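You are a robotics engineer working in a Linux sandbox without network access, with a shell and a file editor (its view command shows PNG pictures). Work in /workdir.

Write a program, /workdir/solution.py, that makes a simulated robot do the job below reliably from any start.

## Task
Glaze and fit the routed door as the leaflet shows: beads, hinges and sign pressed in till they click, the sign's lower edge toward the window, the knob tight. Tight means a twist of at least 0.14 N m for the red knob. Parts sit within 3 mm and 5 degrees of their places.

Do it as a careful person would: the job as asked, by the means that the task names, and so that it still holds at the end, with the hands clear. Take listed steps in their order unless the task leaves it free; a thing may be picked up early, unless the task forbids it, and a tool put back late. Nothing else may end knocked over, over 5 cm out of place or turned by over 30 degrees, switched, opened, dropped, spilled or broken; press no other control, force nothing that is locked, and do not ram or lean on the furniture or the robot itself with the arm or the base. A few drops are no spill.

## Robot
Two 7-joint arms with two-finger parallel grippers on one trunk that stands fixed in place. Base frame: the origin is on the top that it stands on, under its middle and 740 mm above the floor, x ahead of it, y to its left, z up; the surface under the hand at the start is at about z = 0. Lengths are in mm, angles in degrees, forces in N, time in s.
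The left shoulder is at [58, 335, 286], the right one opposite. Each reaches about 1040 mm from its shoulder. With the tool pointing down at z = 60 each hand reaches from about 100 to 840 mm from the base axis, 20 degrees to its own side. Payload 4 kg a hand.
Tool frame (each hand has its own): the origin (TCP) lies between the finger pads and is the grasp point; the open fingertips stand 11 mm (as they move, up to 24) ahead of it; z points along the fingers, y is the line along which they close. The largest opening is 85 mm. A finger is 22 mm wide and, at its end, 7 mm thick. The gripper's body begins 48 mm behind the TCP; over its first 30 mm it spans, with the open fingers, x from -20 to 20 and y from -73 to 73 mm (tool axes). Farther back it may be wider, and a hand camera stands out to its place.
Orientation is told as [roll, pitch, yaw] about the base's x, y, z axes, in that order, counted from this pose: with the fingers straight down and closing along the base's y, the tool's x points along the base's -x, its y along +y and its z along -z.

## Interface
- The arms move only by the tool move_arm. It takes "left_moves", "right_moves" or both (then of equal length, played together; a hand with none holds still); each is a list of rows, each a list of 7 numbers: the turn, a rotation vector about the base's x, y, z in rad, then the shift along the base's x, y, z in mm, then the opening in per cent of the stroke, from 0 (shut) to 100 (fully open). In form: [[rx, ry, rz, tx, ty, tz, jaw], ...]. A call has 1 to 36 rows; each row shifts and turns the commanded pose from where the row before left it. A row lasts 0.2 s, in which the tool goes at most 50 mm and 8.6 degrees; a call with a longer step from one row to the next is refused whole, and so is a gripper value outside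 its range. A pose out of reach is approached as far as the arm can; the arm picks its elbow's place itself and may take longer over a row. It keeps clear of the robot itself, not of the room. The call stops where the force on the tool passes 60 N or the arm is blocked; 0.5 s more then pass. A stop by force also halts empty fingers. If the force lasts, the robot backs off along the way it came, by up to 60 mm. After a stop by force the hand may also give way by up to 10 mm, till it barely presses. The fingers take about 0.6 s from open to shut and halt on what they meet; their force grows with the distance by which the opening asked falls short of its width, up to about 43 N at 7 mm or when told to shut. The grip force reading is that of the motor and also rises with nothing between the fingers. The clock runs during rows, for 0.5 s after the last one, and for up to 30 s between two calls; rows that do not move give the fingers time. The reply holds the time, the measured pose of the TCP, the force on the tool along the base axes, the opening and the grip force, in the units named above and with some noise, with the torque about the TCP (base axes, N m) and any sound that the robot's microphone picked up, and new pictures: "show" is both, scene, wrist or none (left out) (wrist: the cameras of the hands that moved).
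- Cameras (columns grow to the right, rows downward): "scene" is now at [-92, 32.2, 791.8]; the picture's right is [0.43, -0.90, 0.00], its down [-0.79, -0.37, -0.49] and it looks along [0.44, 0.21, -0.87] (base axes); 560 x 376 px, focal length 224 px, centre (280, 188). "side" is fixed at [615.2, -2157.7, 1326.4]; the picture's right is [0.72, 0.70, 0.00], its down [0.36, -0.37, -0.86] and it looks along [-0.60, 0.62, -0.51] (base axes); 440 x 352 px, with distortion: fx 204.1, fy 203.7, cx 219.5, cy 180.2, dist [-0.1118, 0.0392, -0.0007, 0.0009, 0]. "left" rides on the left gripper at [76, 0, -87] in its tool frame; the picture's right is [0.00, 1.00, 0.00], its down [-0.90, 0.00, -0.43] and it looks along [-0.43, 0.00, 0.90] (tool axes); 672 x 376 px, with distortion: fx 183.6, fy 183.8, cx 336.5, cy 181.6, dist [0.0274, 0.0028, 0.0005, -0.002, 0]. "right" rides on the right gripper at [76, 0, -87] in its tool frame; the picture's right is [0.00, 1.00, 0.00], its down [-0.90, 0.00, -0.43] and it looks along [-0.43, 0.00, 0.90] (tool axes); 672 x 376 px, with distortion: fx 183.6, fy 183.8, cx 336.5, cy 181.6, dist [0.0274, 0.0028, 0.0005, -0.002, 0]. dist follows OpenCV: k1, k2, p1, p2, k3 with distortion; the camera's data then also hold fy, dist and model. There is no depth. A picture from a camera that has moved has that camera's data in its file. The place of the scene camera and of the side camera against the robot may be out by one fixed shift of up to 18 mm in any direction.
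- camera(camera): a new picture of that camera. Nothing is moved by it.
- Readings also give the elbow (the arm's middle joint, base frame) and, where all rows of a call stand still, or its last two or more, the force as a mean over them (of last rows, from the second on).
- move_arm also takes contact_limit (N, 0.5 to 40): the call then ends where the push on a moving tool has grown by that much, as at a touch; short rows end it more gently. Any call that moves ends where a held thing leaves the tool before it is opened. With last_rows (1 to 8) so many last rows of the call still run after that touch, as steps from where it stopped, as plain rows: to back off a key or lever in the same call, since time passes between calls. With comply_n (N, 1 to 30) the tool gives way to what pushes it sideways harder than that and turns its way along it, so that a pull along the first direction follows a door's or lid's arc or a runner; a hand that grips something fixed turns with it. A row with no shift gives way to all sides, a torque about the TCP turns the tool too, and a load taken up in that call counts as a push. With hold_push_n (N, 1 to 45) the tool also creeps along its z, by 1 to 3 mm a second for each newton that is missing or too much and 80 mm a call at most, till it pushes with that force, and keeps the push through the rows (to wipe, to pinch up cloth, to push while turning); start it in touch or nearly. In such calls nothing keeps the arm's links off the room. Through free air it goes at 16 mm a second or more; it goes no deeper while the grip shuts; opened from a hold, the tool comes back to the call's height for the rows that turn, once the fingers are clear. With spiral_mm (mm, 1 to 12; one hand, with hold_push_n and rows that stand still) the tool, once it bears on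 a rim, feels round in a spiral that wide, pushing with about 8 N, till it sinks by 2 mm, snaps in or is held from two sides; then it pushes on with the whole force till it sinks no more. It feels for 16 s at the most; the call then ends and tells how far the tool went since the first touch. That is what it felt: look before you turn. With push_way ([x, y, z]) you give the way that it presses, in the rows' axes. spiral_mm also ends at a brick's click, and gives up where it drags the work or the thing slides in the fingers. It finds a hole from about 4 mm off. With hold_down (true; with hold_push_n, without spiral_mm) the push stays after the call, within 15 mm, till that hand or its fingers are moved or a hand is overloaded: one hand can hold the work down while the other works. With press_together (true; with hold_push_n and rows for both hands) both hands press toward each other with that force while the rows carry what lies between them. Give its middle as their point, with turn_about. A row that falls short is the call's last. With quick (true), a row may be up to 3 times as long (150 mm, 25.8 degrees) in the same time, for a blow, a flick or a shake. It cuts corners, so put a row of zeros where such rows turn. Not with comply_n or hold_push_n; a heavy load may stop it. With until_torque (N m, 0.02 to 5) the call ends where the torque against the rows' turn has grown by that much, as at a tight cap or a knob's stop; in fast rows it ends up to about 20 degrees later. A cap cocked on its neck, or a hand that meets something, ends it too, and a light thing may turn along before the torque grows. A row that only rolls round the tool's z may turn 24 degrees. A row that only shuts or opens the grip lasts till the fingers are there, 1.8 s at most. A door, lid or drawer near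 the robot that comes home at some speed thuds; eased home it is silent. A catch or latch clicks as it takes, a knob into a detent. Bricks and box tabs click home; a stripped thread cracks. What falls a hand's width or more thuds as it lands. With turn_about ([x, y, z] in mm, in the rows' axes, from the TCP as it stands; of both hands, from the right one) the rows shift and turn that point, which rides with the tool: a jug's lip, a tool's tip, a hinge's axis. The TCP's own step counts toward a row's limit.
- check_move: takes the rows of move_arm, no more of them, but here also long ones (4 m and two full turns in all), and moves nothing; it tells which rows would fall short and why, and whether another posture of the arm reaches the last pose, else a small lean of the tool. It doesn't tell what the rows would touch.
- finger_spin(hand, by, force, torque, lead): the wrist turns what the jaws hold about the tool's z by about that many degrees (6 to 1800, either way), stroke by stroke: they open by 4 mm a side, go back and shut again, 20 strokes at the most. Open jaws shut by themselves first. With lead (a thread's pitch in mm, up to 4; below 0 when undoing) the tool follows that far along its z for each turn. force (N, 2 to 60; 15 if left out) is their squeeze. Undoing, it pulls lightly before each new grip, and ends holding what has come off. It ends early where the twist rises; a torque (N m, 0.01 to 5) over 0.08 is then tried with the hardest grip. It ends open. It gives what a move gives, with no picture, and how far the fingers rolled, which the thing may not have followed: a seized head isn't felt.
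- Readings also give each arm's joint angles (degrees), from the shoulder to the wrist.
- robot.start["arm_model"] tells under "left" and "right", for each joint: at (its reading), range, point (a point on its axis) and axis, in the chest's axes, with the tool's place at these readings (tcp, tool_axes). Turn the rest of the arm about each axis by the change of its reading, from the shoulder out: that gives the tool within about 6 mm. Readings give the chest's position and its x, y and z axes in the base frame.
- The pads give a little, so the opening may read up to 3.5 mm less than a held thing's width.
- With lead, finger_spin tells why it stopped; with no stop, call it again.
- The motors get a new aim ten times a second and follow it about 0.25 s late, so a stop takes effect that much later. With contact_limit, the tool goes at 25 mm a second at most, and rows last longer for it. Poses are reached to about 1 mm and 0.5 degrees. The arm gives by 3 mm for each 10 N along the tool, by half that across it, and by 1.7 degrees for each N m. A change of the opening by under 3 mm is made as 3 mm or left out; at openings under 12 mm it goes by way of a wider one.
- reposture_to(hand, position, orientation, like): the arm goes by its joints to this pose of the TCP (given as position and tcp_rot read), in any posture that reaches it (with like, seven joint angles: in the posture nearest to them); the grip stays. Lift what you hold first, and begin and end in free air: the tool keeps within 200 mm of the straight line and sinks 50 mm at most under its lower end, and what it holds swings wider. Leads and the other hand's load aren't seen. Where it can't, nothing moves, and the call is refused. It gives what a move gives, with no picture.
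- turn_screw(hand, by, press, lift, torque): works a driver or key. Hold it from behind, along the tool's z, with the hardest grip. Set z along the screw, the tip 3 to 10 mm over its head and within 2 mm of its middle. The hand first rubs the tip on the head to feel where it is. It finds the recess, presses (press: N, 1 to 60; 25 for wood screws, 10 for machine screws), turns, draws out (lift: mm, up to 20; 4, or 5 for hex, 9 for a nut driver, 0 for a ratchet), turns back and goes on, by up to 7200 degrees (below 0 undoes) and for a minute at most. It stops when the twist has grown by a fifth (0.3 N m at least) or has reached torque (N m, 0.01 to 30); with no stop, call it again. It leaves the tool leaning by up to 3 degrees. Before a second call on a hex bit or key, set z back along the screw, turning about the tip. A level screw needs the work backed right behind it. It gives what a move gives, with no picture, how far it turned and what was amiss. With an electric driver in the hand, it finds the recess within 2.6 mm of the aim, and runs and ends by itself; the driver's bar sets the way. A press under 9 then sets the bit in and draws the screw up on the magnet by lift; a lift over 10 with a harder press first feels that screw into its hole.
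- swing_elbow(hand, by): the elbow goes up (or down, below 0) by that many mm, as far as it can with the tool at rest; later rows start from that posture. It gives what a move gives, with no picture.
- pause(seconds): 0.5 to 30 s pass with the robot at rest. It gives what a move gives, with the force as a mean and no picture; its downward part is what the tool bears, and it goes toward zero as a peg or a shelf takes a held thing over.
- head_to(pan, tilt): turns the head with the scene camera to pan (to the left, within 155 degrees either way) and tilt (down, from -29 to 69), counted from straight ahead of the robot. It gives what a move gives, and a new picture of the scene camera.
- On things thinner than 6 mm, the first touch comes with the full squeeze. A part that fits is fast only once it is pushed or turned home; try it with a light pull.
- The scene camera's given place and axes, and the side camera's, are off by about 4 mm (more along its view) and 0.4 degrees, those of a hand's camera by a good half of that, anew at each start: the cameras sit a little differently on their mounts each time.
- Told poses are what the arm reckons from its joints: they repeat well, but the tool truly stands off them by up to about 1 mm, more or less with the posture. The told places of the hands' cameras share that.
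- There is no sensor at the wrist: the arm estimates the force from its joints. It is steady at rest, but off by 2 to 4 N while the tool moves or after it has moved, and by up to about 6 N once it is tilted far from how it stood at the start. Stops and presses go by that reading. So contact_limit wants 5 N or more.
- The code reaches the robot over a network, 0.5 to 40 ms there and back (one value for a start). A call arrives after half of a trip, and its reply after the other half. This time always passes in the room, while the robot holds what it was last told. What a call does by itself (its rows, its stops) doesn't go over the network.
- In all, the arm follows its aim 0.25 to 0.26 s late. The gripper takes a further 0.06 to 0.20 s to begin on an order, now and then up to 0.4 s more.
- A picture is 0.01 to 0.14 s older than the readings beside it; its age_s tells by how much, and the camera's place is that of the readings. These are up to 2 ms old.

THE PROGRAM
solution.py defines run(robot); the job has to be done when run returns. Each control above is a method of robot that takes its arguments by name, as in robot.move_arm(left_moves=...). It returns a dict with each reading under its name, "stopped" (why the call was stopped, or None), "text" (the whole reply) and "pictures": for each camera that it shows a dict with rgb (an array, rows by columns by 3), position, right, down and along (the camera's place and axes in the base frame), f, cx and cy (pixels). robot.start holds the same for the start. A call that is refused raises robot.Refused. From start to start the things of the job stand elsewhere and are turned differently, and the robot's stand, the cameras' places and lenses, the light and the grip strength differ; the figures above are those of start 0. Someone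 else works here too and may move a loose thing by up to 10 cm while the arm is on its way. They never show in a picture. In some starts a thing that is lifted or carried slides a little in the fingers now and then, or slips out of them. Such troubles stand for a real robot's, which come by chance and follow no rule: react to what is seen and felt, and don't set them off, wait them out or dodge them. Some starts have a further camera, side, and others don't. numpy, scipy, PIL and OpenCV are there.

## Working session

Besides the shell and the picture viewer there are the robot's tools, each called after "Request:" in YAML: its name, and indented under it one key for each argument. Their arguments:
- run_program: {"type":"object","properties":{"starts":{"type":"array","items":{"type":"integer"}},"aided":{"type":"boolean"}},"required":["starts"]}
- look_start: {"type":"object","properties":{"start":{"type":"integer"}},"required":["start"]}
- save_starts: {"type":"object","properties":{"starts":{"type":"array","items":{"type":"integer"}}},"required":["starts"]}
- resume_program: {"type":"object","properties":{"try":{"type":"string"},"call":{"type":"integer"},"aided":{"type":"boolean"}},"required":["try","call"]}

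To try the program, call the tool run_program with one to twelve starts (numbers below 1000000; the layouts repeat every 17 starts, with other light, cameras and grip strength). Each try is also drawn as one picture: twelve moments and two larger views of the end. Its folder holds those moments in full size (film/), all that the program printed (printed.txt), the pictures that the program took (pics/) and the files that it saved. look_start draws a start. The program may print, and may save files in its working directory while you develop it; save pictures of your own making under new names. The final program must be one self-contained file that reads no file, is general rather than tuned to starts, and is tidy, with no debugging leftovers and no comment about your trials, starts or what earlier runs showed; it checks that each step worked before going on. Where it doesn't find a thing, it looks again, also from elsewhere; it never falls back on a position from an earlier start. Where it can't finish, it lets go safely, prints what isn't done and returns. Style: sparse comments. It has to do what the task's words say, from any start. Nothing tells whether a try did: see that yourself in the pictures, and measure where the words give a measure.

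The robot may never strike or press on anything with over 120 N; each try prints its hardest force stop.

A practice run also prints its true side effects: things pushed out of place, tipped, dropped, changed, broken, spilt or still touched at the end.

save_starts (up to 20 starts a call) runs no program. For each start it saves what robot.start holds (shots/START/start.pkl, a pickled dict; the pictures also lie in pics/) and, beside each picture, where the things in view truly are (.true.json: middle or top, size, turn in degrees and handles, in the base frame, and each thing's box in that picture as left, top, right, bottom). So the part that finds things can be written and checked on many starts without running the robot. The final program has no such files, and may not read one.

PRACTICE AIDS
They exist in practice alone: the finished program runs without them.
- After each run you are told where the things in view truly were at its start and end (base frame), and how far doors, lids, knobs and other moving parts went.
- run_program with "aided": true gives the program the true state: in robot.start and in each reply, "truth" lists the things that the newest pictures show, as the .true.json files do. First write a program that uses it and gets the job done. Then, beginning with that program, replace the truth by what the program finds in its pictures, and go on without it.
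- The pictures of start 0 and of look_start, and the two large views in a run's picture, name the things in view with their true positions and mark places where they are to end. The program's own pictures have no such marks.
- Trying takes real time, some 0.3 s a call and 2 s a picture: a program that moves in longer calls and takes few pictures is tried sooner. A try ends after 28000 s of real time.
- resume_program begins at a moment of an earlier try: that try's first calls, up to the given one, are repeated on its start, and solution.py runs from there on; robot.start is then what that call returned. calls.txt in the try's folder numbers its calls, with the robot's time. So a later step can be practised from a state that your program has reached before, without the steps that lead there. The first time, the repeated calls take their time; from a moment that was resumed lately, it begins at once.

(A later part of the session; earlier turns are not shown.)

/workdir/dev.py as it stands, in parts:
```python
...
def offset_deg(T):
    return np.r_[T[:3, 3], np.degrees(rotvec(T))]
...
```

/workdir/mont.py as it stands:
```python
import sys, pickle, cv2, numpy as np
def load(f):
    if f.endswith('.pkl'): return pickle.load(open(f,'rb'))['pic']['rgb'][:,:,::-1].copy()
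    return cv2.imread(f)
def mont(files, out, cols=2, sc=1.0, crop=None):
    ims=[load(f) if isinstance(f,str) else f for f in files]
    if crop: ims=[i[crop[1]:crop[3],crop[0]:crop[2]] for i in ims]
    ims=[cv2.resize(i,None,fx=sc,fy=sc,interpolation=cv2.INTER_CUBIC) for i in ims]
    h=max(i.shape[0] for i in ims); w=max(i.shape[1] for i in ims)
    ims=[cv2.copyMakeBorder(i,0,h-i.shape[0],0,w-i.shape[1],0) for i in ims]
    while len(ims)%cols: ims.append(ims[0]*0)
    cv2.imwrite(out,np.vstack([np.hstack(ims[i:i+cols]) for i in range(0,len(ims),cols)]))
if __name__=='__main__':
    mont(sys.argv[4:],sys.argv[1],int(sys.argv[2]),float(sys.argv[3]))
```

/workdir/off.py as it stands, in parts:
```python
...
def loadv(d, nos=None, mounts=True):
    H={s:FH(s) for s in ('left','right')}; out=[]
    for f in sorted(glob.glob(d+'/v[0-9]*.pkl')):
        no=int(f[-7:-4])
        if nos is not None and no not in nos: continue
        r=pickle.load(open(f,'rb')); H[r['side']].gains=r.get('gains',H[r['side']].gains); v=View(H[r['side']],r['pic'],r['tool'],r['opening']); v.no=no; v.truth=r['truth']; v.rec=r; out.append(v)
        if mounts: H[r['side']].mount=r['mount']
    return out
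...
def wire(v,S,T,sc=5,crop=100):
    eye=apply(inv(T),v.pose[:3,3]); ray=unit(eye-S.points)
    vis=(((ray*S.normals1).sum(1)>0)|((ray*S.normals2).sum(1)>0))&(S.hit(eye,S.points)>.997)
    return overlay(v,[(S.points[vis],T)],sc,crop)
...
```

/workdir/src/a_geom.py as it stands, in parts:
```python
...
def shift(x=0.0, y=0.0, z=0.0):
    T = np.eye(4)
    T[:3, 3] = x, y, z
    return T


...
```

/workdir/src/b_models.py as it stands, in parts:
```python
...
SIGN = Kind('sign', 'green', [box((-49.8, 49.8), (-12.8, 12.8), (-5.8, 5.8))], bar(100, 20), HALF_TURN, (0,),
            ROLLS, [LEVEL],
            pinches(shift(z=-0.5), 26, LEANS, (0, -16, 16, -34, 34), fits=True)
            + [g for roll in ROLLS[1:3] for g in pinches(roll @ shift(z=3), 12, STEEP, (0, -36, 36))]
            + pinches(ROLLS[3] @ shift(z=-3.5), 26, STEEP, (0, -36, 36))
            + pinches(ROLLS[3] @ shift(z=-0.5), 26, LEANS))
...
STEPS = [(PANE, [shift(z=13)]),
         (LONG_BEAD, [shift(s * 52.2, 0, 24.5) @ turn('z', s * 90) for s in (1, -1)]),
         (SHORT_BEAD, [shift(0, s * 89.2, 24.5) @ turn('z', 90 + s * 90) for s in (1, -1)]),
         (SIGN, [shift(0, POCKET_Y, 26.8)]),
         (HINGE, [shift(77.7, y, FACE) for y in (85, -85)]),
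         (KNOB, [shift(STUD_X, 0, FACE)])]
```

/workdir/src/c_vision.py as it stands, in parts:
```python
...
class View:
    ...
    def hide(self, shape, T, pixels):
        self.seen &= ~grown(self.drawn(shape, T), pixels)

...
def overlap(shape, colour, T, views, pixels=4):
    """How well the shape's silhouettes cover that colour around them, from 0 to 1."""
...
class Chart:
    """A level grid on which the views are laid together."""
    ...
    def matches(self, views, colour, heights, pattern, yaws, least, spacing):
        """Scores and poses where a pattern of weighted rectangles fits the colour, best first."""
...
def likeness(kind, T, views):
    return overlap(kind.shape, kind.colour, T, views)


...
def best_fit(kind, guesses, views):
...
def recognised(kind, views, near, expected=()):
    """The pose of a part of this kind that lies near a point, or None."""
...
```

View /workdir/v/a.png

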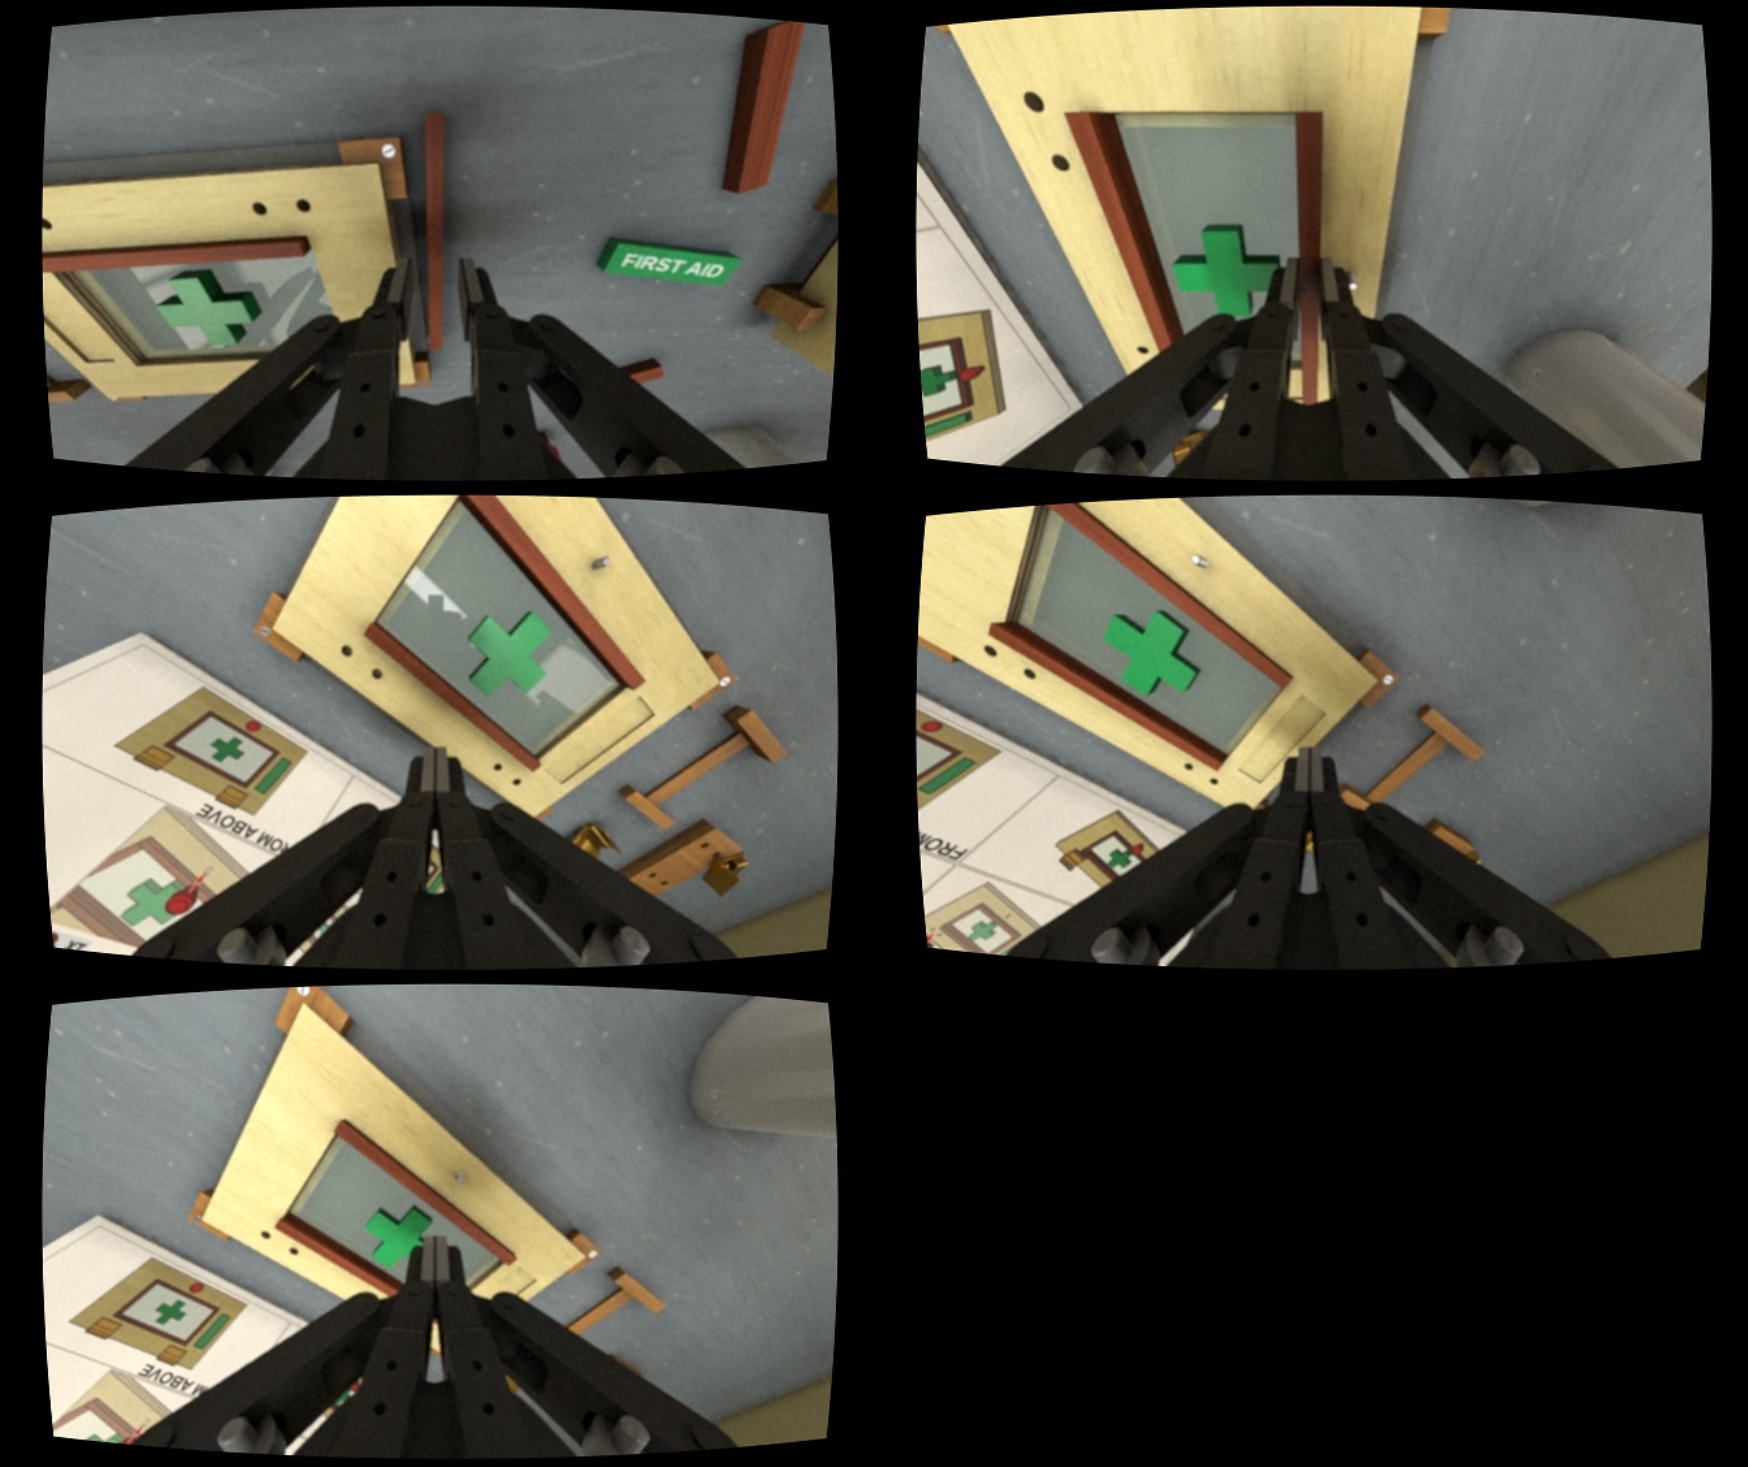

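View /workdir/v/b.png

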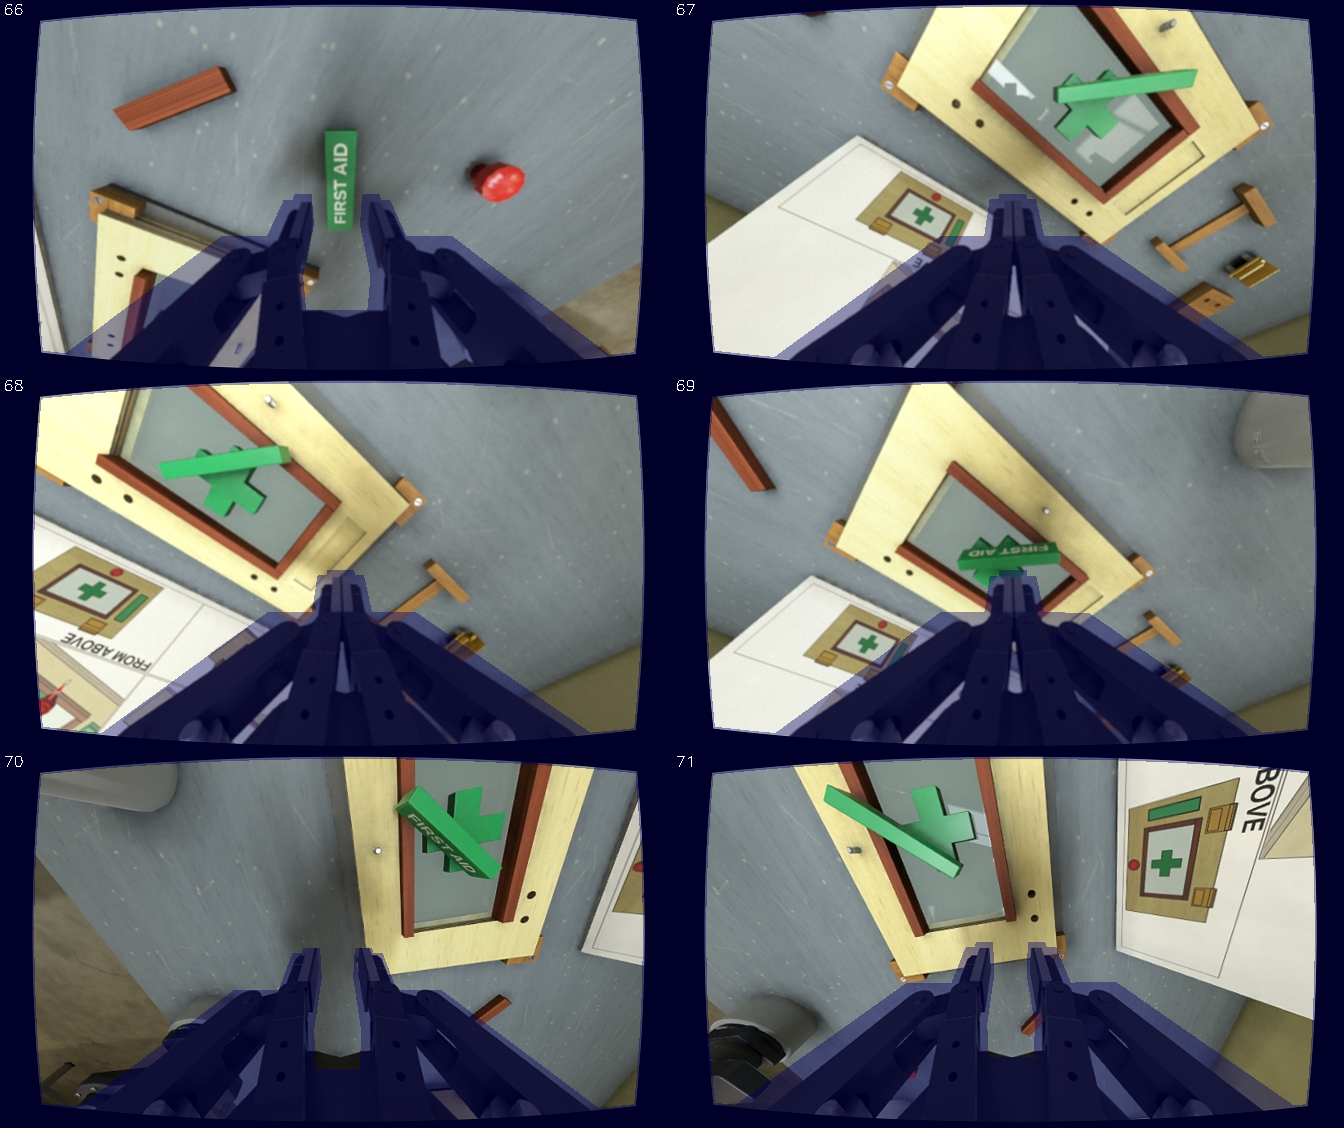

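```bash
cd /workdir && cat src/c_vision.py
```

```text
# ---------------------------------------------------------------- seeing

def filled(mask):
    out = np.zeros(mask.shape, np.uint8)
    cv2.drawContours(out, cv2.findContours(mask.astype(np.uint8), cv2.RETR_EXTERNAL, cv2.CHAIN_APPROX_SIMPLE)[0],
                     -1, 1, -1)
    return out


def grown(mask, pixels):
    return cv2.dilate(mask.astype(np.uint8), np.ones((2 * pixels + 1,) * 2, np.uint8)) > 0


def disc(pixels):
    return cv2.getStructuringElement(cv2.MORPH_ELLIPSE, (pixels, pixels))


def matted(mask, rgb):
    """The mask with the blurred pixels round it that are more of its colour than of what lies beyond."""
    def mean(where):
        weight = np.dstack([where.astype(np.float32)] * 3)
        return cv2.blur(rgb * weight, (9, 9)) / (cv2.blur(weight, (9, 9)) + 1e-6)

    rgb = rgb.astype(np.float32)
    inner, outer = mean(mask), mean(~grown(mask, 2))
    return (mask > 0) | grown(mask, 1) & (((rgb - 0.45 * inner - 0.55 * outer) * (inner - outer)).sum(2) > 0)


def hsv(rgb):
    h, s, v = cv2.split(cv2.cvtColor(cv2.GaussianBlur(rgb.astype(np.float32) / 255, (0, 0), 0.6), cv2.COLOR_RGB2HSV))
    return np.where(h > 300, h - 360, h), s, v


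def white_balance(rgb):
    """Gains that bring the bench to a set grey."""
    _, s, v = hsv(rgb)
    bench = (s < 0.27) & (v > 0.2) & (v < 0.56)
    return np.array([100, 106, 107]) / np.median(rgb[bench], axis=0) if bench.mean() > 0.02 else np.ones(3)


def colour_masks(rgb):
    h, s, v = hsv(rgb)
    lit = v > 0.07
    masks = dict(
        green=filled((h > 100) & (h < 165) & (s > np.interp(v, (0.35, 0.55, 0.8), (0.27, 0.21, 0.17))) & lit),
        red=filled((h > -15) & (h < 9) & (s > 0.3) & lit),
        brown=(h >= 8) & (h < 24) & (s > 0.36) & lit,
        brass=(h > 26) & (h < 95) & (s > np.select([h < 34.5, h < 50], [0.8, 0.54], 0.6)) & lit,
        gleam=(v > 0.8) | ((h > 36) & (h < 75) & (s > 0.3) & (v > 0.5)),
        glare=(v > 0.85) & (s < 0.2),
        shade=(v < 0.22) & (s < 0.66),
        pale=(h > 38) & (h < 130) & (s > np.interp(h, (48, 58), (0.18, 0.05))) & (s < 0.55) & (v > 0.55),
        white=filled((s < 0.2) & (v > np.where(rgb[..., 0] > 0.97 * rgb[..., 2], 0.62, 0.8))),
        wall=(h > 30) & (h < 75) & (s > 0.25) & (v < 0.62),
        thing=((s > 0.3) & (v > 0.13)) | (v > 0.8))
    for name in ('green', 'red', 'brown'):
        masks[name] = matted(masks[name], rgb)
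    return {name: m.astype(np.uint8) for name, m in masks.items()}


def brass_mask(masks, on_door):
    """Brass with its highlights; on the door only those that are not like its wood."""
    brass = masks['brass'] & ~(masks['shade'] & on_door)
    core = cv2.morphologyEx(brass, cv2.MORPH_OPEN, disc(3))
    core |= masks['glare'] & grown(core, 20)
    return filled(brass | masks['gleam'] & (cv2.morphologyEx(core, cv2.MORPH_CLOSE, disc(15)) | ~on_door))


def sample(image, uv, how=cv2.INTER_LINEAR):
    """Image values at an array of pixel positions; zero outside."""
    flat = np.clip(uv, -9, 9999).astype(np.float32).reshape(-1, 2)
    n = len(flat)
    flat = np.vstack([flat, np.zeros((-n % 256 + 256, 2), np.float32)]).reshape(-1, 256, 2)
    values = cv2.remap(image, flat, None, how)
    return values.reshape(-1, *image.shape[2:])[:n].reshape(*uv.shape[:-1], *image.shape[2:])


class View:
    """An undistorted picture of a hand's camera."""

    def __init__(self, hand, picture, tool, opening):
        self.hand, self.tool = hand, tool
        self.focal = np.array([picture['f'], picture.get('fy', picture['f'])])
        self.centre = np.array([picture['cx'], picture['cy']])
        K = np.vstack([np.c_[np.diag(self.focal), self.centre], (0, 0, 1)])
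        size = picture['rgb'].shape[1::-1]
        mx, my = cv2.initUndistortRectifyMap(K, np.array(picture.get('dist', np.zeros(5)), float), None, K, size,
                                             cv2.CV_32FC1)
        self.rgb = cv2.remap(picture['rgb'], mx, my, cv2.INTER_CUBIC)
        if hand.gains is None:
            hand.gains = white_balance(self.rgb[:size[1] // 2])
        self.masks = colour_masks(self.rgb * hand.gains)
        self.burnt = self.rgb[..., :2].min(2) > 225
        self.told = shift(*picture['position'])
        axes = np.array([picture['right'], picture['down'], picture['along']]).T
        self.told[:3, :3] = Rotation.from_matrix(axes).as_matrix()
        self.seen = (mx > 2) & (mx < size[0] - 3) & (my > 2) & (my < size[1] - 3)
        self.hide(fingers(round(opening)), tool, 3)

    @property
    def pose(self):
        return self.told @ self.hand.mount

    def pixels(self, points):
        c = apply(inv(self.pose), points)
        return np.where(c[..., 2:] > 5, c[..., :2] / np.maximum(c[..., 2:], 5) * self.focal + self.centre, -99)

    def drawn(self, shape, T):
        mask = np.zeros(self.seen.shape, np.uint8)
        T = inv(self.pose) @ T
        for corners in shape.solids:
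            c = apply(T, corners)
            front, back = c[c[:, 2] >= 5][:, None], c[c[:, 2] < 5][None]
            if len(front):
                cut = front + (back - front) * (front[..., 2:] - 5) / (front[..., 2:] - back[..., 2:])
                c = np.concatenate([front, cut], axis=1).reshape(-1, 3)
                uv = (c[:, :2] / c[:, 2:] * self.focal + self.centre) * 16
                cv2.fillConvexPoly(mask, cv2.convexHull(uv.round().astype(np.int32)), 1, cv2.LINE_8, 4)
        return mask > 0

    def hide(self, shape, T, pixels):
        self.seen &= ~grown(self.drawn(shape, T), pixels)

    def sees(self, uv):
        return sample(self.seen.view(np.uint8), uv, cv2.INTER_NEAREST) > 0

    def shows(self, colour, uv):
        return sample(self.masks[colour], uv, cv2.INTER_NEAREST) > 0

    def profiles(self, points, dirs, outward, reach):
        """Lines of pixels across model edges, from inside to outside, for those that are in sight."""
        uv = self.pixels(points)
        along = unit(self.pixels(points + 0.2 * dirs) - uv)
        across = along[:, ::-1] * (1, -1)
        across *= np.sign(((self.pixels(points + 0.2 * outward) - uv) * across).sum(1))[:, None]
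        steps = np.arange(-reach - 3, reach + 3.01, 0.25)
        lines = uv[:, None] + across[:, None] * steps[:, None]
        k = np.flatnonzero(self.sees(lines).all(1))
        strips = lines[k] + along[k, None] * np.array([-1, 0, 1])[:, None, None, None]
        return k, uv[k], across[k], steps, strips


def peak(strength, allowed):
    """Per row, the sub-sample index of the highest allowed local maximum, and its height."""
    a, b, c = strength[:, :-2], strength[:, 1:-1], strength[:, 2:]
    height = np.where((b >= a) & (b > c) & allowed[..., 1:-1], b, 0)
    i, j = np.arange(len(b)), height.argmax(1)
    return j + 1 + 0.5 * (a - c)[i, j] / np.minimum((a - 2 * b + c)[i, j], -1e-6), height[i, j]


def outline_edges(view, shape, colour, T, reach):
    """Where the silhouette of a shape of this colour lies in the picture."""
    points, dirs, outward, square = shape.outline(apply(inv(T), view.pose[:3, 3]))
    R = T[:3, :3].T
    k, uv, across, steps, strips = view.profiles(apply(T, points), dirs @ R, outward @ R, reach)
    inside = np.cumsum(view.shows(colour, strips).mean(0), axis=1)
    step = (2 * inside[:, 12:-12] - inside[:, :-24] - inside[:, 24:]) / 12
    best = (step - 0.15 * np.abs(steps[12:-12]) / reach).argmax(1)
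    rough = steps[12:-12][best]
    rgb = sample(view.rgb.astype(np.float32), strips, cv2.INTER_CUBIC).mean(0)
    index, height = peak(np.linalg.norm(rgb[:, 4:] - rgb[:, :-4], axis=2), np.abs(steps[2:-2] - rough[:, None]) < 1.3)
    sharp = height > 6
    offset = np.where(sharp, steps[2] + 0.25 * index, rough)
    weight = np.where(sharp, 1, 0.3) * np.clip(square[k] / 0.25, 0.2, 1)
    good = step[np.arange(len(k)), best] > 0.5
    return points[k][good], (uv + across * offset[:, None])[good], across[good], weight[good]


def contrast_edges(view, T, reach, points, dirs, outward):
    """The strongest change of colour near each of these edge samples."""
    R = T[:3, :3].T
    k, uv, across, steps, strips = view.profiles(apply(T, points), dirs @ R, outward @ R, reach)
    rgb = sample(view.rgb.astype(np.float32), strips, cv2.INTER_CUBIC).mean(0)
    index, height = peak(np.linalg.norm(rgb[:, 4:] - rgb[:, :-4], axis=2), np.abs(steps[2:-2]) <= reach)
    return points[k], uv + across * (steps[2] + 0.25 * index)[:, None], across, np.clip(height / 20, 0, 1) ** 2


def part_edges(kind, view, T, reach):
    found = outline_edges(view, kind.shape, kind.colour, T, reach)
    if reach > 2 or kind is KNOB:
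        return found
    *inner, weight = contrast_edges(view, T, reach, *kind.shape.creases(apply(inv(T), view.pose[:3, 3])))
    return tuple(map(np.concatenate, zip(found, (*inner, 0.3 * weight))))


def door_rim():
    rows = []
    for (hx, hy), y, side in (((100, 150), 0, 1), (REBATE, 0, -1), (POCKET, POCKET_Y, -1)):
        for s in (-1, 1):
            rows += [((s * hx, y + t, FACE), (0, 1, 0), (s * side, 0, 0)) for t in np.arange(4 - hy, hy - 3, 5)]
            rows += [((t, y + s * hy, FACE), (1, 0, 0), (0, s * side, 0)) for t in np.arange(4 - hx, hx - 3, 5)]
    return np.array(rows, float).transpose(1, 0, 2)


DOOR_RIM = door_rim()


def door_edges(view, T, reach):
    """Where the door's light face ends in the picture."""
    points, dirs, outward = DOOR_RIM
    R = T[:3, :3].T
    k, uv, across, steps, strips = view.profiles(apply(T, points), dirs @ R, outward @ R, reach)
    light = sample(view.rgb[..., :2].mean(2, dtype=np.float32), strips, cv2.INTER_CUBIC).mean(0)
    index, height = peak(light[:, :-4] - light[:, 4:], np.abs(steps[2:-2]) <= reach)
    good = (height > 10) & (light[:, :8].mean(1) > 100)
    offset = steps[2] + 0.25 * index
    return points[k][good], (uv + across * offset[:, None])[good], across[good], np.clip(height[good] / 30, 0, 1)


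def pixel_slopes(view, T, points, uv, across):
    """Edge errors in pixels, and their slopes for small motions of the model and of the camera."""
    M = inv(view.pose) @ T
    c = apply(M, points)
    flat = c[:, :2] / c[:, 2:]
    error = ((flat * view.focal + view.centre - uv) * across).sum(1)
    g = across * view.focal
    g = np.c_[g, -(g * flat).sum(1)] / c[:, 2:]
    own = g @ M[:3, :3]
    return error, np.c_[own, np.cross(points, own)], -np.c_[g, np.cross(c, g)]


def nudged(T, step):
    return T @ shift(*step[:3]) @ spin(step[3:])


def offset_of(T):
    return np.r_[T[:3, 3], rotvec(T)]


def firmness(mm, degrees, frame=np.eye(4)):
    """Weights that tie a pose to a guess, given its spread along and about the axes of a frame."""
    R = frame[:3, :3].T
    return np.diag(1 / np.r_[mm * np.ones(3), np.radians(degrees) * np.ones(3)]) @ np.kron(np.eye(2), R)


def fitted(edges, T, views, tie, reaches, calibrate=None):
    """Move a pose (and a hand's camera mount) until its edges lie on those in the views; also tells the misfit."""
    guess, errors = T, np.zeros(0)
    mount_tie = firmness(3.0, 0.3) if calibrate else firmness(1e-4, 1e-5)
    for reach in reaches:
        found = [edges(view, T, reach) for view in views]
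        for _ in range(3):
            errors, own, mount = map(np.concatenate, zip(*(pixel_slopes(v, T, *f[:3]) for v, f in zip(views, found))))
            weight = np.concatenate([f[3] for f in found]) / (1 + (errors / (0.3 * reach)) ** 2)
            weight = np.sqrt(weight) / 0.5
            A = np.vstack([np.c_[own, mount] * weight[:, None], np.c_[tie, 0 * tie], np.c_[0 * tie, mount_tie]])
            b = np.r_[errors * weight, tie @ offset_of(inv(guess) @ T),
                      mount_tie @ offset_of(calibrate.mount) if calibrate else np.zeros(6)]
            step = np.linalg.lstsq(A, -b, rcond=None)[0]
            T = nudged(T, step[:6])
            if calibrate:
                calibrate.mount = nudged(calibrate.mount, step[6:])
    return T, (np.median(np.abs(errors)) if len(errors) > 12 else np.inf)


def overlap(shape, colour, T, views, pixels=4):
    """How well the shape's silhouettes cover that colour around them, from 0 to 1."""
    both = either = 0
    for view in views:
        drawn = view.drawn(shape, T)
        shown = (view.masks[colour] > 0) & grown(drawn, pixels)
        both += np.count_nonzero(drawn & shown & view.seen)
        either += np.count_nonzero((drawn | shown) & view.seen)
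        if colour == 'brass':       # where the picture is burnt out, it can't be told from wood
            both += 0.7 * np.count_nonzero(drawn & ~shown & view.burnt & view.seen)
    return both / max(either, 30)


class Chart:
    """A level grid on which the views are laid together."""

    def __init__(self, frame, xs, ys, cell):
        self.frame, self.cell = frame, cell
        self.grid = np.stack(np.meshgrid(np.arange(*xs, cell), np.arange(*ys, cell), 0, indexing='ij'), -1)[:, :, 0]

    def evidence(self, views, colour, height):
        """The share of the views that show this colour at each cell, and how many see the cell."""
        points = apply(self.frame, self.grid + (0, 0, height))
        shown = count = 0
        for view in views:
            uv = view.pixels(points)
            seen = view.sees(uv) / np.linalg.norm(points - view.pose[:3, 3], axis=-1) ** 2
            shown, count = shown + seen * view.shows(colour, uv), count + seen
        return (shown / np.maximum(count, 1e-12)).astype(np.float32), count > 0

    def kernel(self, pattern, yaw):
        n = int(max(np.abs(p[:4]).max() for p in pattern) * 1.42 / self.cell) + 1
        u = np.arange(-n, n + 1) * self.cell
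        c, s = np.cos(np.radians(yaw)), np.sin(np.radians(yaw))
        x, y = u[:, None] * c + u * s, u * c - u[:, None] * s
        patches = [((x >= x0) & (x <= x1) & (y >= y0) & (y <= y1), w) for x0, x1, y0, y1, w in pattern]
        return sum(m * w / max(m.sum(), 1) for m, w in patches).astype(np.float32)

    def matches(self, views, colour, heights, pattern, yaws, least, spacing):
        """Scores and poses where a pattern of weighted rectangles fits the colour, best first."""
        options, scores = list(itertools.product(heights, yaws)), []
        for height in heights:
            evidence = self.evidence(views, colour, height)[0]
            scores += [cv2.filter2D(evidence, -1, self.kernel(pattern, yaw), borderType=cv2.BORDER_CONSTANT)
                       for yaw in yaws]
        best, which = np.max(scores, axis=0), np.argmax(scores, axis=0)
        found = []
        while best.max() > least and len(found) < 6:
            at = np.unravel_index(best.argmax(), best.shape)
            height, yaw = options[which[at]]
            found.append((best[at], self.frame @ shift(*self.grid[at][:2], height) @ turn('z', yaw)))
            best[np.linalg.norm(self.grid - self.grid[at], axis=-1) < spacing] = -1
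        return found


def refitted(kind, T, views, tie, reaches=(5, 3, 2, 1.5)):
    return fitted(functools.partial(part_edges, kind), T, views, tie, reaches)[0]


def likeness(kind, T, views):
    return overlap(kind.shape, kind.colour, T, views)


def glass_contrast(T, views):
    weights = [contrast_edges(view, T, 2, *GLASS.outline(apply(inv(T), view.pose[:3, 3]))[:3])[3] for view in views]
    return np.concatenate(weights + [[0]]).mean()


def legibility(T, views):
    """How well the sign's letters show on its face at about this pose; zero if that face isn't seen."""
    rows, columns = np.indices(LETTERS.shape)
    points = np.stack([columns - 41.5, 4.0 - 2 * rows, np.full(rows.shape, 5.8)], -1)
    scores = []
    for view in views:
        uv = view.pixels(apply(T, [points + (slide, 0, 0) for slide in range(-3, 4)]))
        seen = view.sees(uv).all(0)
        if seen.sum() > 100 and unit(view.pose[:3, 3] - T[:3, 3]) @ T[:3, 2] > 0.25:
            lights = sample(view.rgb[..., 0].astype(np.float32), uv)[:, seen]
            scores.append(np.corrcoef(LETTERS[seen], lights)[0, 1:].max() - 0.3 if lights.std(1).min() > 4 else -0.3)
    return np.mean(scores) if scores else 0.0


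def readable(T, views, trust=0.0):
    """The flip of the sign's pose that agrees best with its letters."""
    return max(FLIPS, key=lambda flip: legibility(T @ flip, views) + trust * (flip is LEVEL))


def grain(T, views):
    """Above zero if a bead's grain shows that its top is on top at this pose."""
    score = 0.0
    for view in views:
        facing = unit(apply(inv(T), view.pose[:3, 3]))[1]
        upper = box(range(-40, 41, 4), (5.5 * np.sign(facing),), range(1, 7))
        uv = view.pixels(apply(T, [upper, upper * (1, 1, -1)]))
        light = np.log(sample(view.rgb[..., 0].astype(np.float32), uv).clip(1)) * view.sees(uv).all(0)
        score += facing ** 2 * (light[0] - light[1]).reshape(-1, 6).mean(0) @ GRAIN
    return score


def bore(T, views):
    """Above zero if the knob's foot shows its dark hole at this pose; zero if the foot isn't seen."""
    points = apply(T, [lathe((0.7, 0), (2.2, 0), sides=6), lathe((6.5, 0))])
    scores = []
    for view in views:
        uv = view.pixels(points)
        if view.sees(uv).all() and unit(T[:3, 3] - view.pose[:3, 3]) @ T[:3, 2] > 0.4:
            hole, rim = sample(view.rgb[..., 0].astype(np.float32), uv)
            scores.append(0.7 - hole.min() / max(np.median(rim), 1))
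    return np.mean(scores) if scores else 0.0


def settled(kind, T, views):
    """The part refitted as lying squarely on the bench or the door, if it nearly does."""
    for level, rest in itertools.product((0.0, FACE), kind.rests):
        if abs(kind.foot(T) - level) < 4 and kind.tilt(T, rest) < (20 if kind in (*BEADS, KNOB) else 7):
            up = min((twin[:3, :3] @ rest[2, :3] for twin in kind.twins), key=lambda up: angle(up, T[2, :3]))
            middle = shift(*apply(T, kind.middle))
            flat = kind.resting(middle @ inv(leaning(T[:3, :3] @ up)) @ inv(middle) @ T, level)
            flat = refitted(kind, flat, views, firmness((3, 3, 0.01), (0.01, 0.01, 3), inv(flat)), (3, 2, 1.5))
            if likeness(kind, flat, views) > likeness(kind, T, views) - 0.025:
                return flat
    return T


def best_fit(kind, guesses, views):
    def merit(T):       # from above, the knob has much the same outline on its head as on its foot
        return likeness(kind, T, views) + (0.25 * bore(T, views) if kind is KNOB else 0)

    for count, reaches in ((8, (7, 4)), (1, (4, 3, 2, 1.5))):
        guesses = [refitted(kind, T, views, firmness(8, 10), reaches) for T in guesses]
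        guesses = sorted(guesses, key=merit, reverse=True)[:count]
    return guesses[0]


def recognised(kind, views, near, expected=()):
    """The pose of a part of this kind that lies near a point, or None."""
    chart = Chart(shift(*near[:2]), (-170, 170), (-170, 170), 2.5)
    spots = chart.matches(views, kind.colour, (6, 14, 22, 32, 42), kind.pattern, kind.yaws, 0.45, 22)
    spots = [T for _, T in sorted(spots, key=lambda s: np.linalg.norm(s[1][:2, 3] - near[:2]) / 300 - s[0])[:3]]
    for first in spots:
        guesses = [spot @ turn('z', yaw) @ rest @ shift(*-kind.middle)
                   for spot in spots if np.linalg.norm((spot - first)[:2, 3]) < 40
                   for rest in kind.rests for yaw in kind.spins]
        T = best_fit(kind, guesses + list(expected), views)
        if kind is HINGE and 0.6 < likeness(kind, T, views) < 0.88:     # it may lean on something or stand on end
            tumbled = [shift(*apply(T, kind.middle)) @ spin(tumble) @ turn('x', 20) @ shift(*-kind.middle)
                       for tumble in Rotation.create_group('I').as_rotvec()]
            T = best_fit(kind, [T] + tumbled, views)
        T = settled(kind, T, views)
        if likeness(kind, T, views) > 0.78 and overlap(kind.shape, kind.colour, T, views, 12) > 0.65:
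            if kind is PANE:
                return max(T, T @ turn('z', 90), key=lambda T: glass_contrast(T, views))
            if kind is SIGN:
                return T @ readable(T, views)
            if kind in BEADS:
                return max(T, T @ ROLLS[3], key=lambda T: grain(T, views) + 0.6 * T[2, 2])
            return T
    return None
```

```bash
cd /workdir && cat dev.py | head -90; cat > t67.py <<'E'
from off import *
for nos in ([67,68,69],[70,71,72]):
    vs=loadv('runs/055_start180',nos)
    door=vs[0].rec['door']
    parts=[(k,t) for k,ts in STEPS[:3] for t in ts][:4]
    for v in vs:
        for k,t in parts: v.hide(k.shape,door@t,2)
    near=np.array([326.65,212.84,12])
    chart = Chart(shift(*near[:2]), (-170, 170), (-170, 170), 2.5)
    spots = chart.matches(vs, 'green', (6, 14, 22, 32, 42), SIGN.pattern, SIGN.yaws, 0.1, 22)
    for s,T in spots: print(round(float(s),2),offset_deg(T))
    spot=spots[0][1]
    guesses=[T@rest for _,T in spots[:3] for rest in SIGN.rests]
    T=best_fit(SIGN,guesses,vs); print('fit',offset_deg(T),likeness(SIGN,T,vs),overlap(SIGN.shape,'green',T,vs,12))
    print(recognised(SIGN,vs,near))
    mont([wire(v,SIGN.shape,T,3,200) for v in vs],f'v/a{nos[0]}.png',3,1)
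E
python3 t67.py
```

```text
import pickle as _pk, time as _tm
_count = [0]; _now = [0.0]
def _picture(self):
    reply = self.call(self.still(1), show='wrist')
    _count[0] += 1
    _pk.dump(dict(pic=reply['pictures'][self.side], side=self.side, tool=self.pose, opening=self.opening, truth=reply.get('truth'), mount=self.mount, gains=self.gains,
                  load=self.load and (self.load.kind.name, self.load.pose), door=_job[0].room and _job[0].room.door), open(f'v{_count[0]:03d}.pkl', 'wb'))
    v = View(self, reply['pictures'][self.side], self.pose, self.opening); v.no = _count[0]
    return v
Hand.picture = _picture
np.set_printoptions(precision=2, suppress=True, linewidth=200)
_log = open('trace.txt', 'w'); _calls = [0]; _job = [None]
def trace(*a):
    print(f'[{_calls[0]} {_now[0]:.0f}s cpu{_tm.process_time():.0f} w{(_tm.time() - _t0) / 60:.0f}]', *[f'{x:.2f}' if isinstance(x, float) else x for x in a], file=_log, flush=True)
def offset_deg(T):
    return np.r_[T[:3, 3], np.degrees(rotvec(T))]
_note = Hand.note
_t0 = _tm.time(); _bad = [0]
def _note2(self, reply, rows=None):
    _now[0] = reply.get('time_s', 0); _calls[0] += 1
    for l in reply['text'].splitlines():
        if not l.startswith(('left_', 'right_', 'left joints', 'right joints', 'chest', 'head', 'time_s', 'stopped in row', 'stops so', 'fingers rolled', 'strokes', 'left hand out of', 'right hand out of', 'hardest press')): trace('   >>', l[:200])
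    if _tm.time() - _t0 > 4500 or _bad[0] > 200: trace('GUARD'); raise SystemExit('dev guard')
    return _note(self, reply, rows)
Hand.note = _note2
_cf = Hand.can_follow
def _cf2(self, poses):
    self.checked = 'refused'; ok = _cf(self, poses); _calls[0] += 1
    _bad[0] += not ok
    if _bad[0] > 200: trace('GUARD'); raise SystemExit('dev guard')
    if not ok: trace('   check', self.side, poses[-1][:3, 3], 'lean', lean(poses[-1]), self.checked[:300].replace('\n', ' | '))
    return ok
Hand.can_follow = _cf2
_init = Job.__init__
def _init2(self, robot):
    _job[0] = self; _init(self, robot); _calls[0] = 0
Job.__init__ = _init2
_cal = Job.calibrate
def _cal2(self, hand):
    _cal(self, hand); r = self.room
    trace('calibrated', hand.side, offset_deg(hand.mount), 'door', offset_deg(r.door), 'leaflets', [offset_deg(inv(r.door) @ T)[[0, 1, 5]] for T in r.leaflets], 'walls', [round(d - n @ r.door[:3, 3]) for n, d in r.walls])
Job.calibrate = _cal2
_fit = Job.fit
def _fit2(self, kind, target):
    n = len(self.room.parts); r = self.room
    _pk.dump(dict(start={k: v for k, v in _start[0].items() if k != 'pictures'}, time=_now[0], n=n, count=_count[0], door=r.door, leaflets=r.leaflets, walls=r.walls, tops=r.relief.tops, frame=r.chart.frame,
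                  hands=[dict(mount=h.mount, gains=h.gains, jaw=h.jaw, parked=h.parked, aim=h.aim) for h in self.hands],
                  views=[(v.no, np.packbits(v.seen)) for v in self.views]), open(f'state{n}.pkl', 'wb'))
    trace('STEP', n, kind.name)
    return _fit(self, kind, target)
Job.fit = _fit2
_start = [None]; _run = run
def run(robot):
    _start[0] = robot.start
    _run(robot); trace('END')
def restore(robot, folder, n):
    s = _pk.load(open(f'/workdir/runs/{folder}/state{n}.pkl', 'rb')); _start[0] = robot.start = {**s['start'], **robot.start}
    job = Job(robot); _count[0] = 500
    for h, d in zip(job.hands, s['hands']): h.__dict__.update(d)
    for no, seen in s['views']:
        r = _pk.load(open(f'/workdir/runs/{folder}/v{no:03d}.pkl', 'rb')); v = View(job.hands[r['side'] == 'right'], r['pic'], r['tool'], r['opening']); v.no = no
        v.seen = np.unpackbits(seen)[:v.seen.size].reshape(v.seen.shape) > 0; job.views.append(v)
    room = job.room = Room(s['frame'], job.views[:2], [h.shoulder for h in job.hands]); room.door, room.leaflets, room.walls = s['door'], s['leaflets'], s['walls']
    room.relief = Relief(room.chart, job.views[:2], job.views[:2], room.known()); room.relief.tops = s["tops"]; room.relief.halo = 30 - 5 * cv2.distanceTransform((s["tops"] < 60).astype(np.uint8), cv2.DIST_L2, 3).clip(0, 6)
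    todo = [(kind, target) for kind, targets in STEPS for target in targets]; room.parts = todo[:n]; job.kind = todo[n][0]
    for v in job.views: job.mark(v)
    return job, todo[n:]
_travel = Job.travel
def _travel2(self, hand, goal):
    _travel(self, hand, goal)
    if abs(hand.joints[2]) > 60: trace('   joints', hand.side, hand.pose[:3, 3].round(), hand.joints.round())
Job.travel = _travel2
0.32 [301.65 240.34  42.     0.     0.   132.  ]
0.31 [329.15 212.84  42.     0.     0.   138.  ]
0.27 [281.65 250.34  42.     0.     0.   144.  ]
0.24 [344.15 195.34  42.     0.     0.   138.  ]
0.21 [301.65 262.84  42.     0.     0.   108.  ]
0.21 [321.65 252.84   6.     0.     0.    66.  ]
fit [328.82 211.08  43.78  44.42 103.95 102.31] 0.929187471629596 0.929187471629596
None
0.46 [329.15 210.34  42.     0.     0.   138.  ]
0.36 [309.15 227.84  42.     0.     0.   120.  ]
0.32 [289.15 245.34  42.     0.     0.   144.  ]
0.28 [331.65 235.34  42.     0.     0.   174.  ]
0.23 [351.65 187.84  42.     0.     0.   156.  ]
0.22 [266.65 245.34  42.     0.     0.   168.  ]
fit [328.9  210.57  43.83  46.   105.72 102.11] 0.9423664122137405 0.9402132520944402
[[ -0.73   0.1    0.68 328.9 ]
 [  0.68  -0.     0.73 210.57]
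 [  0.08   1.    -0.06  43.83]
 [  0.     0.     0.     1.  ]]
```

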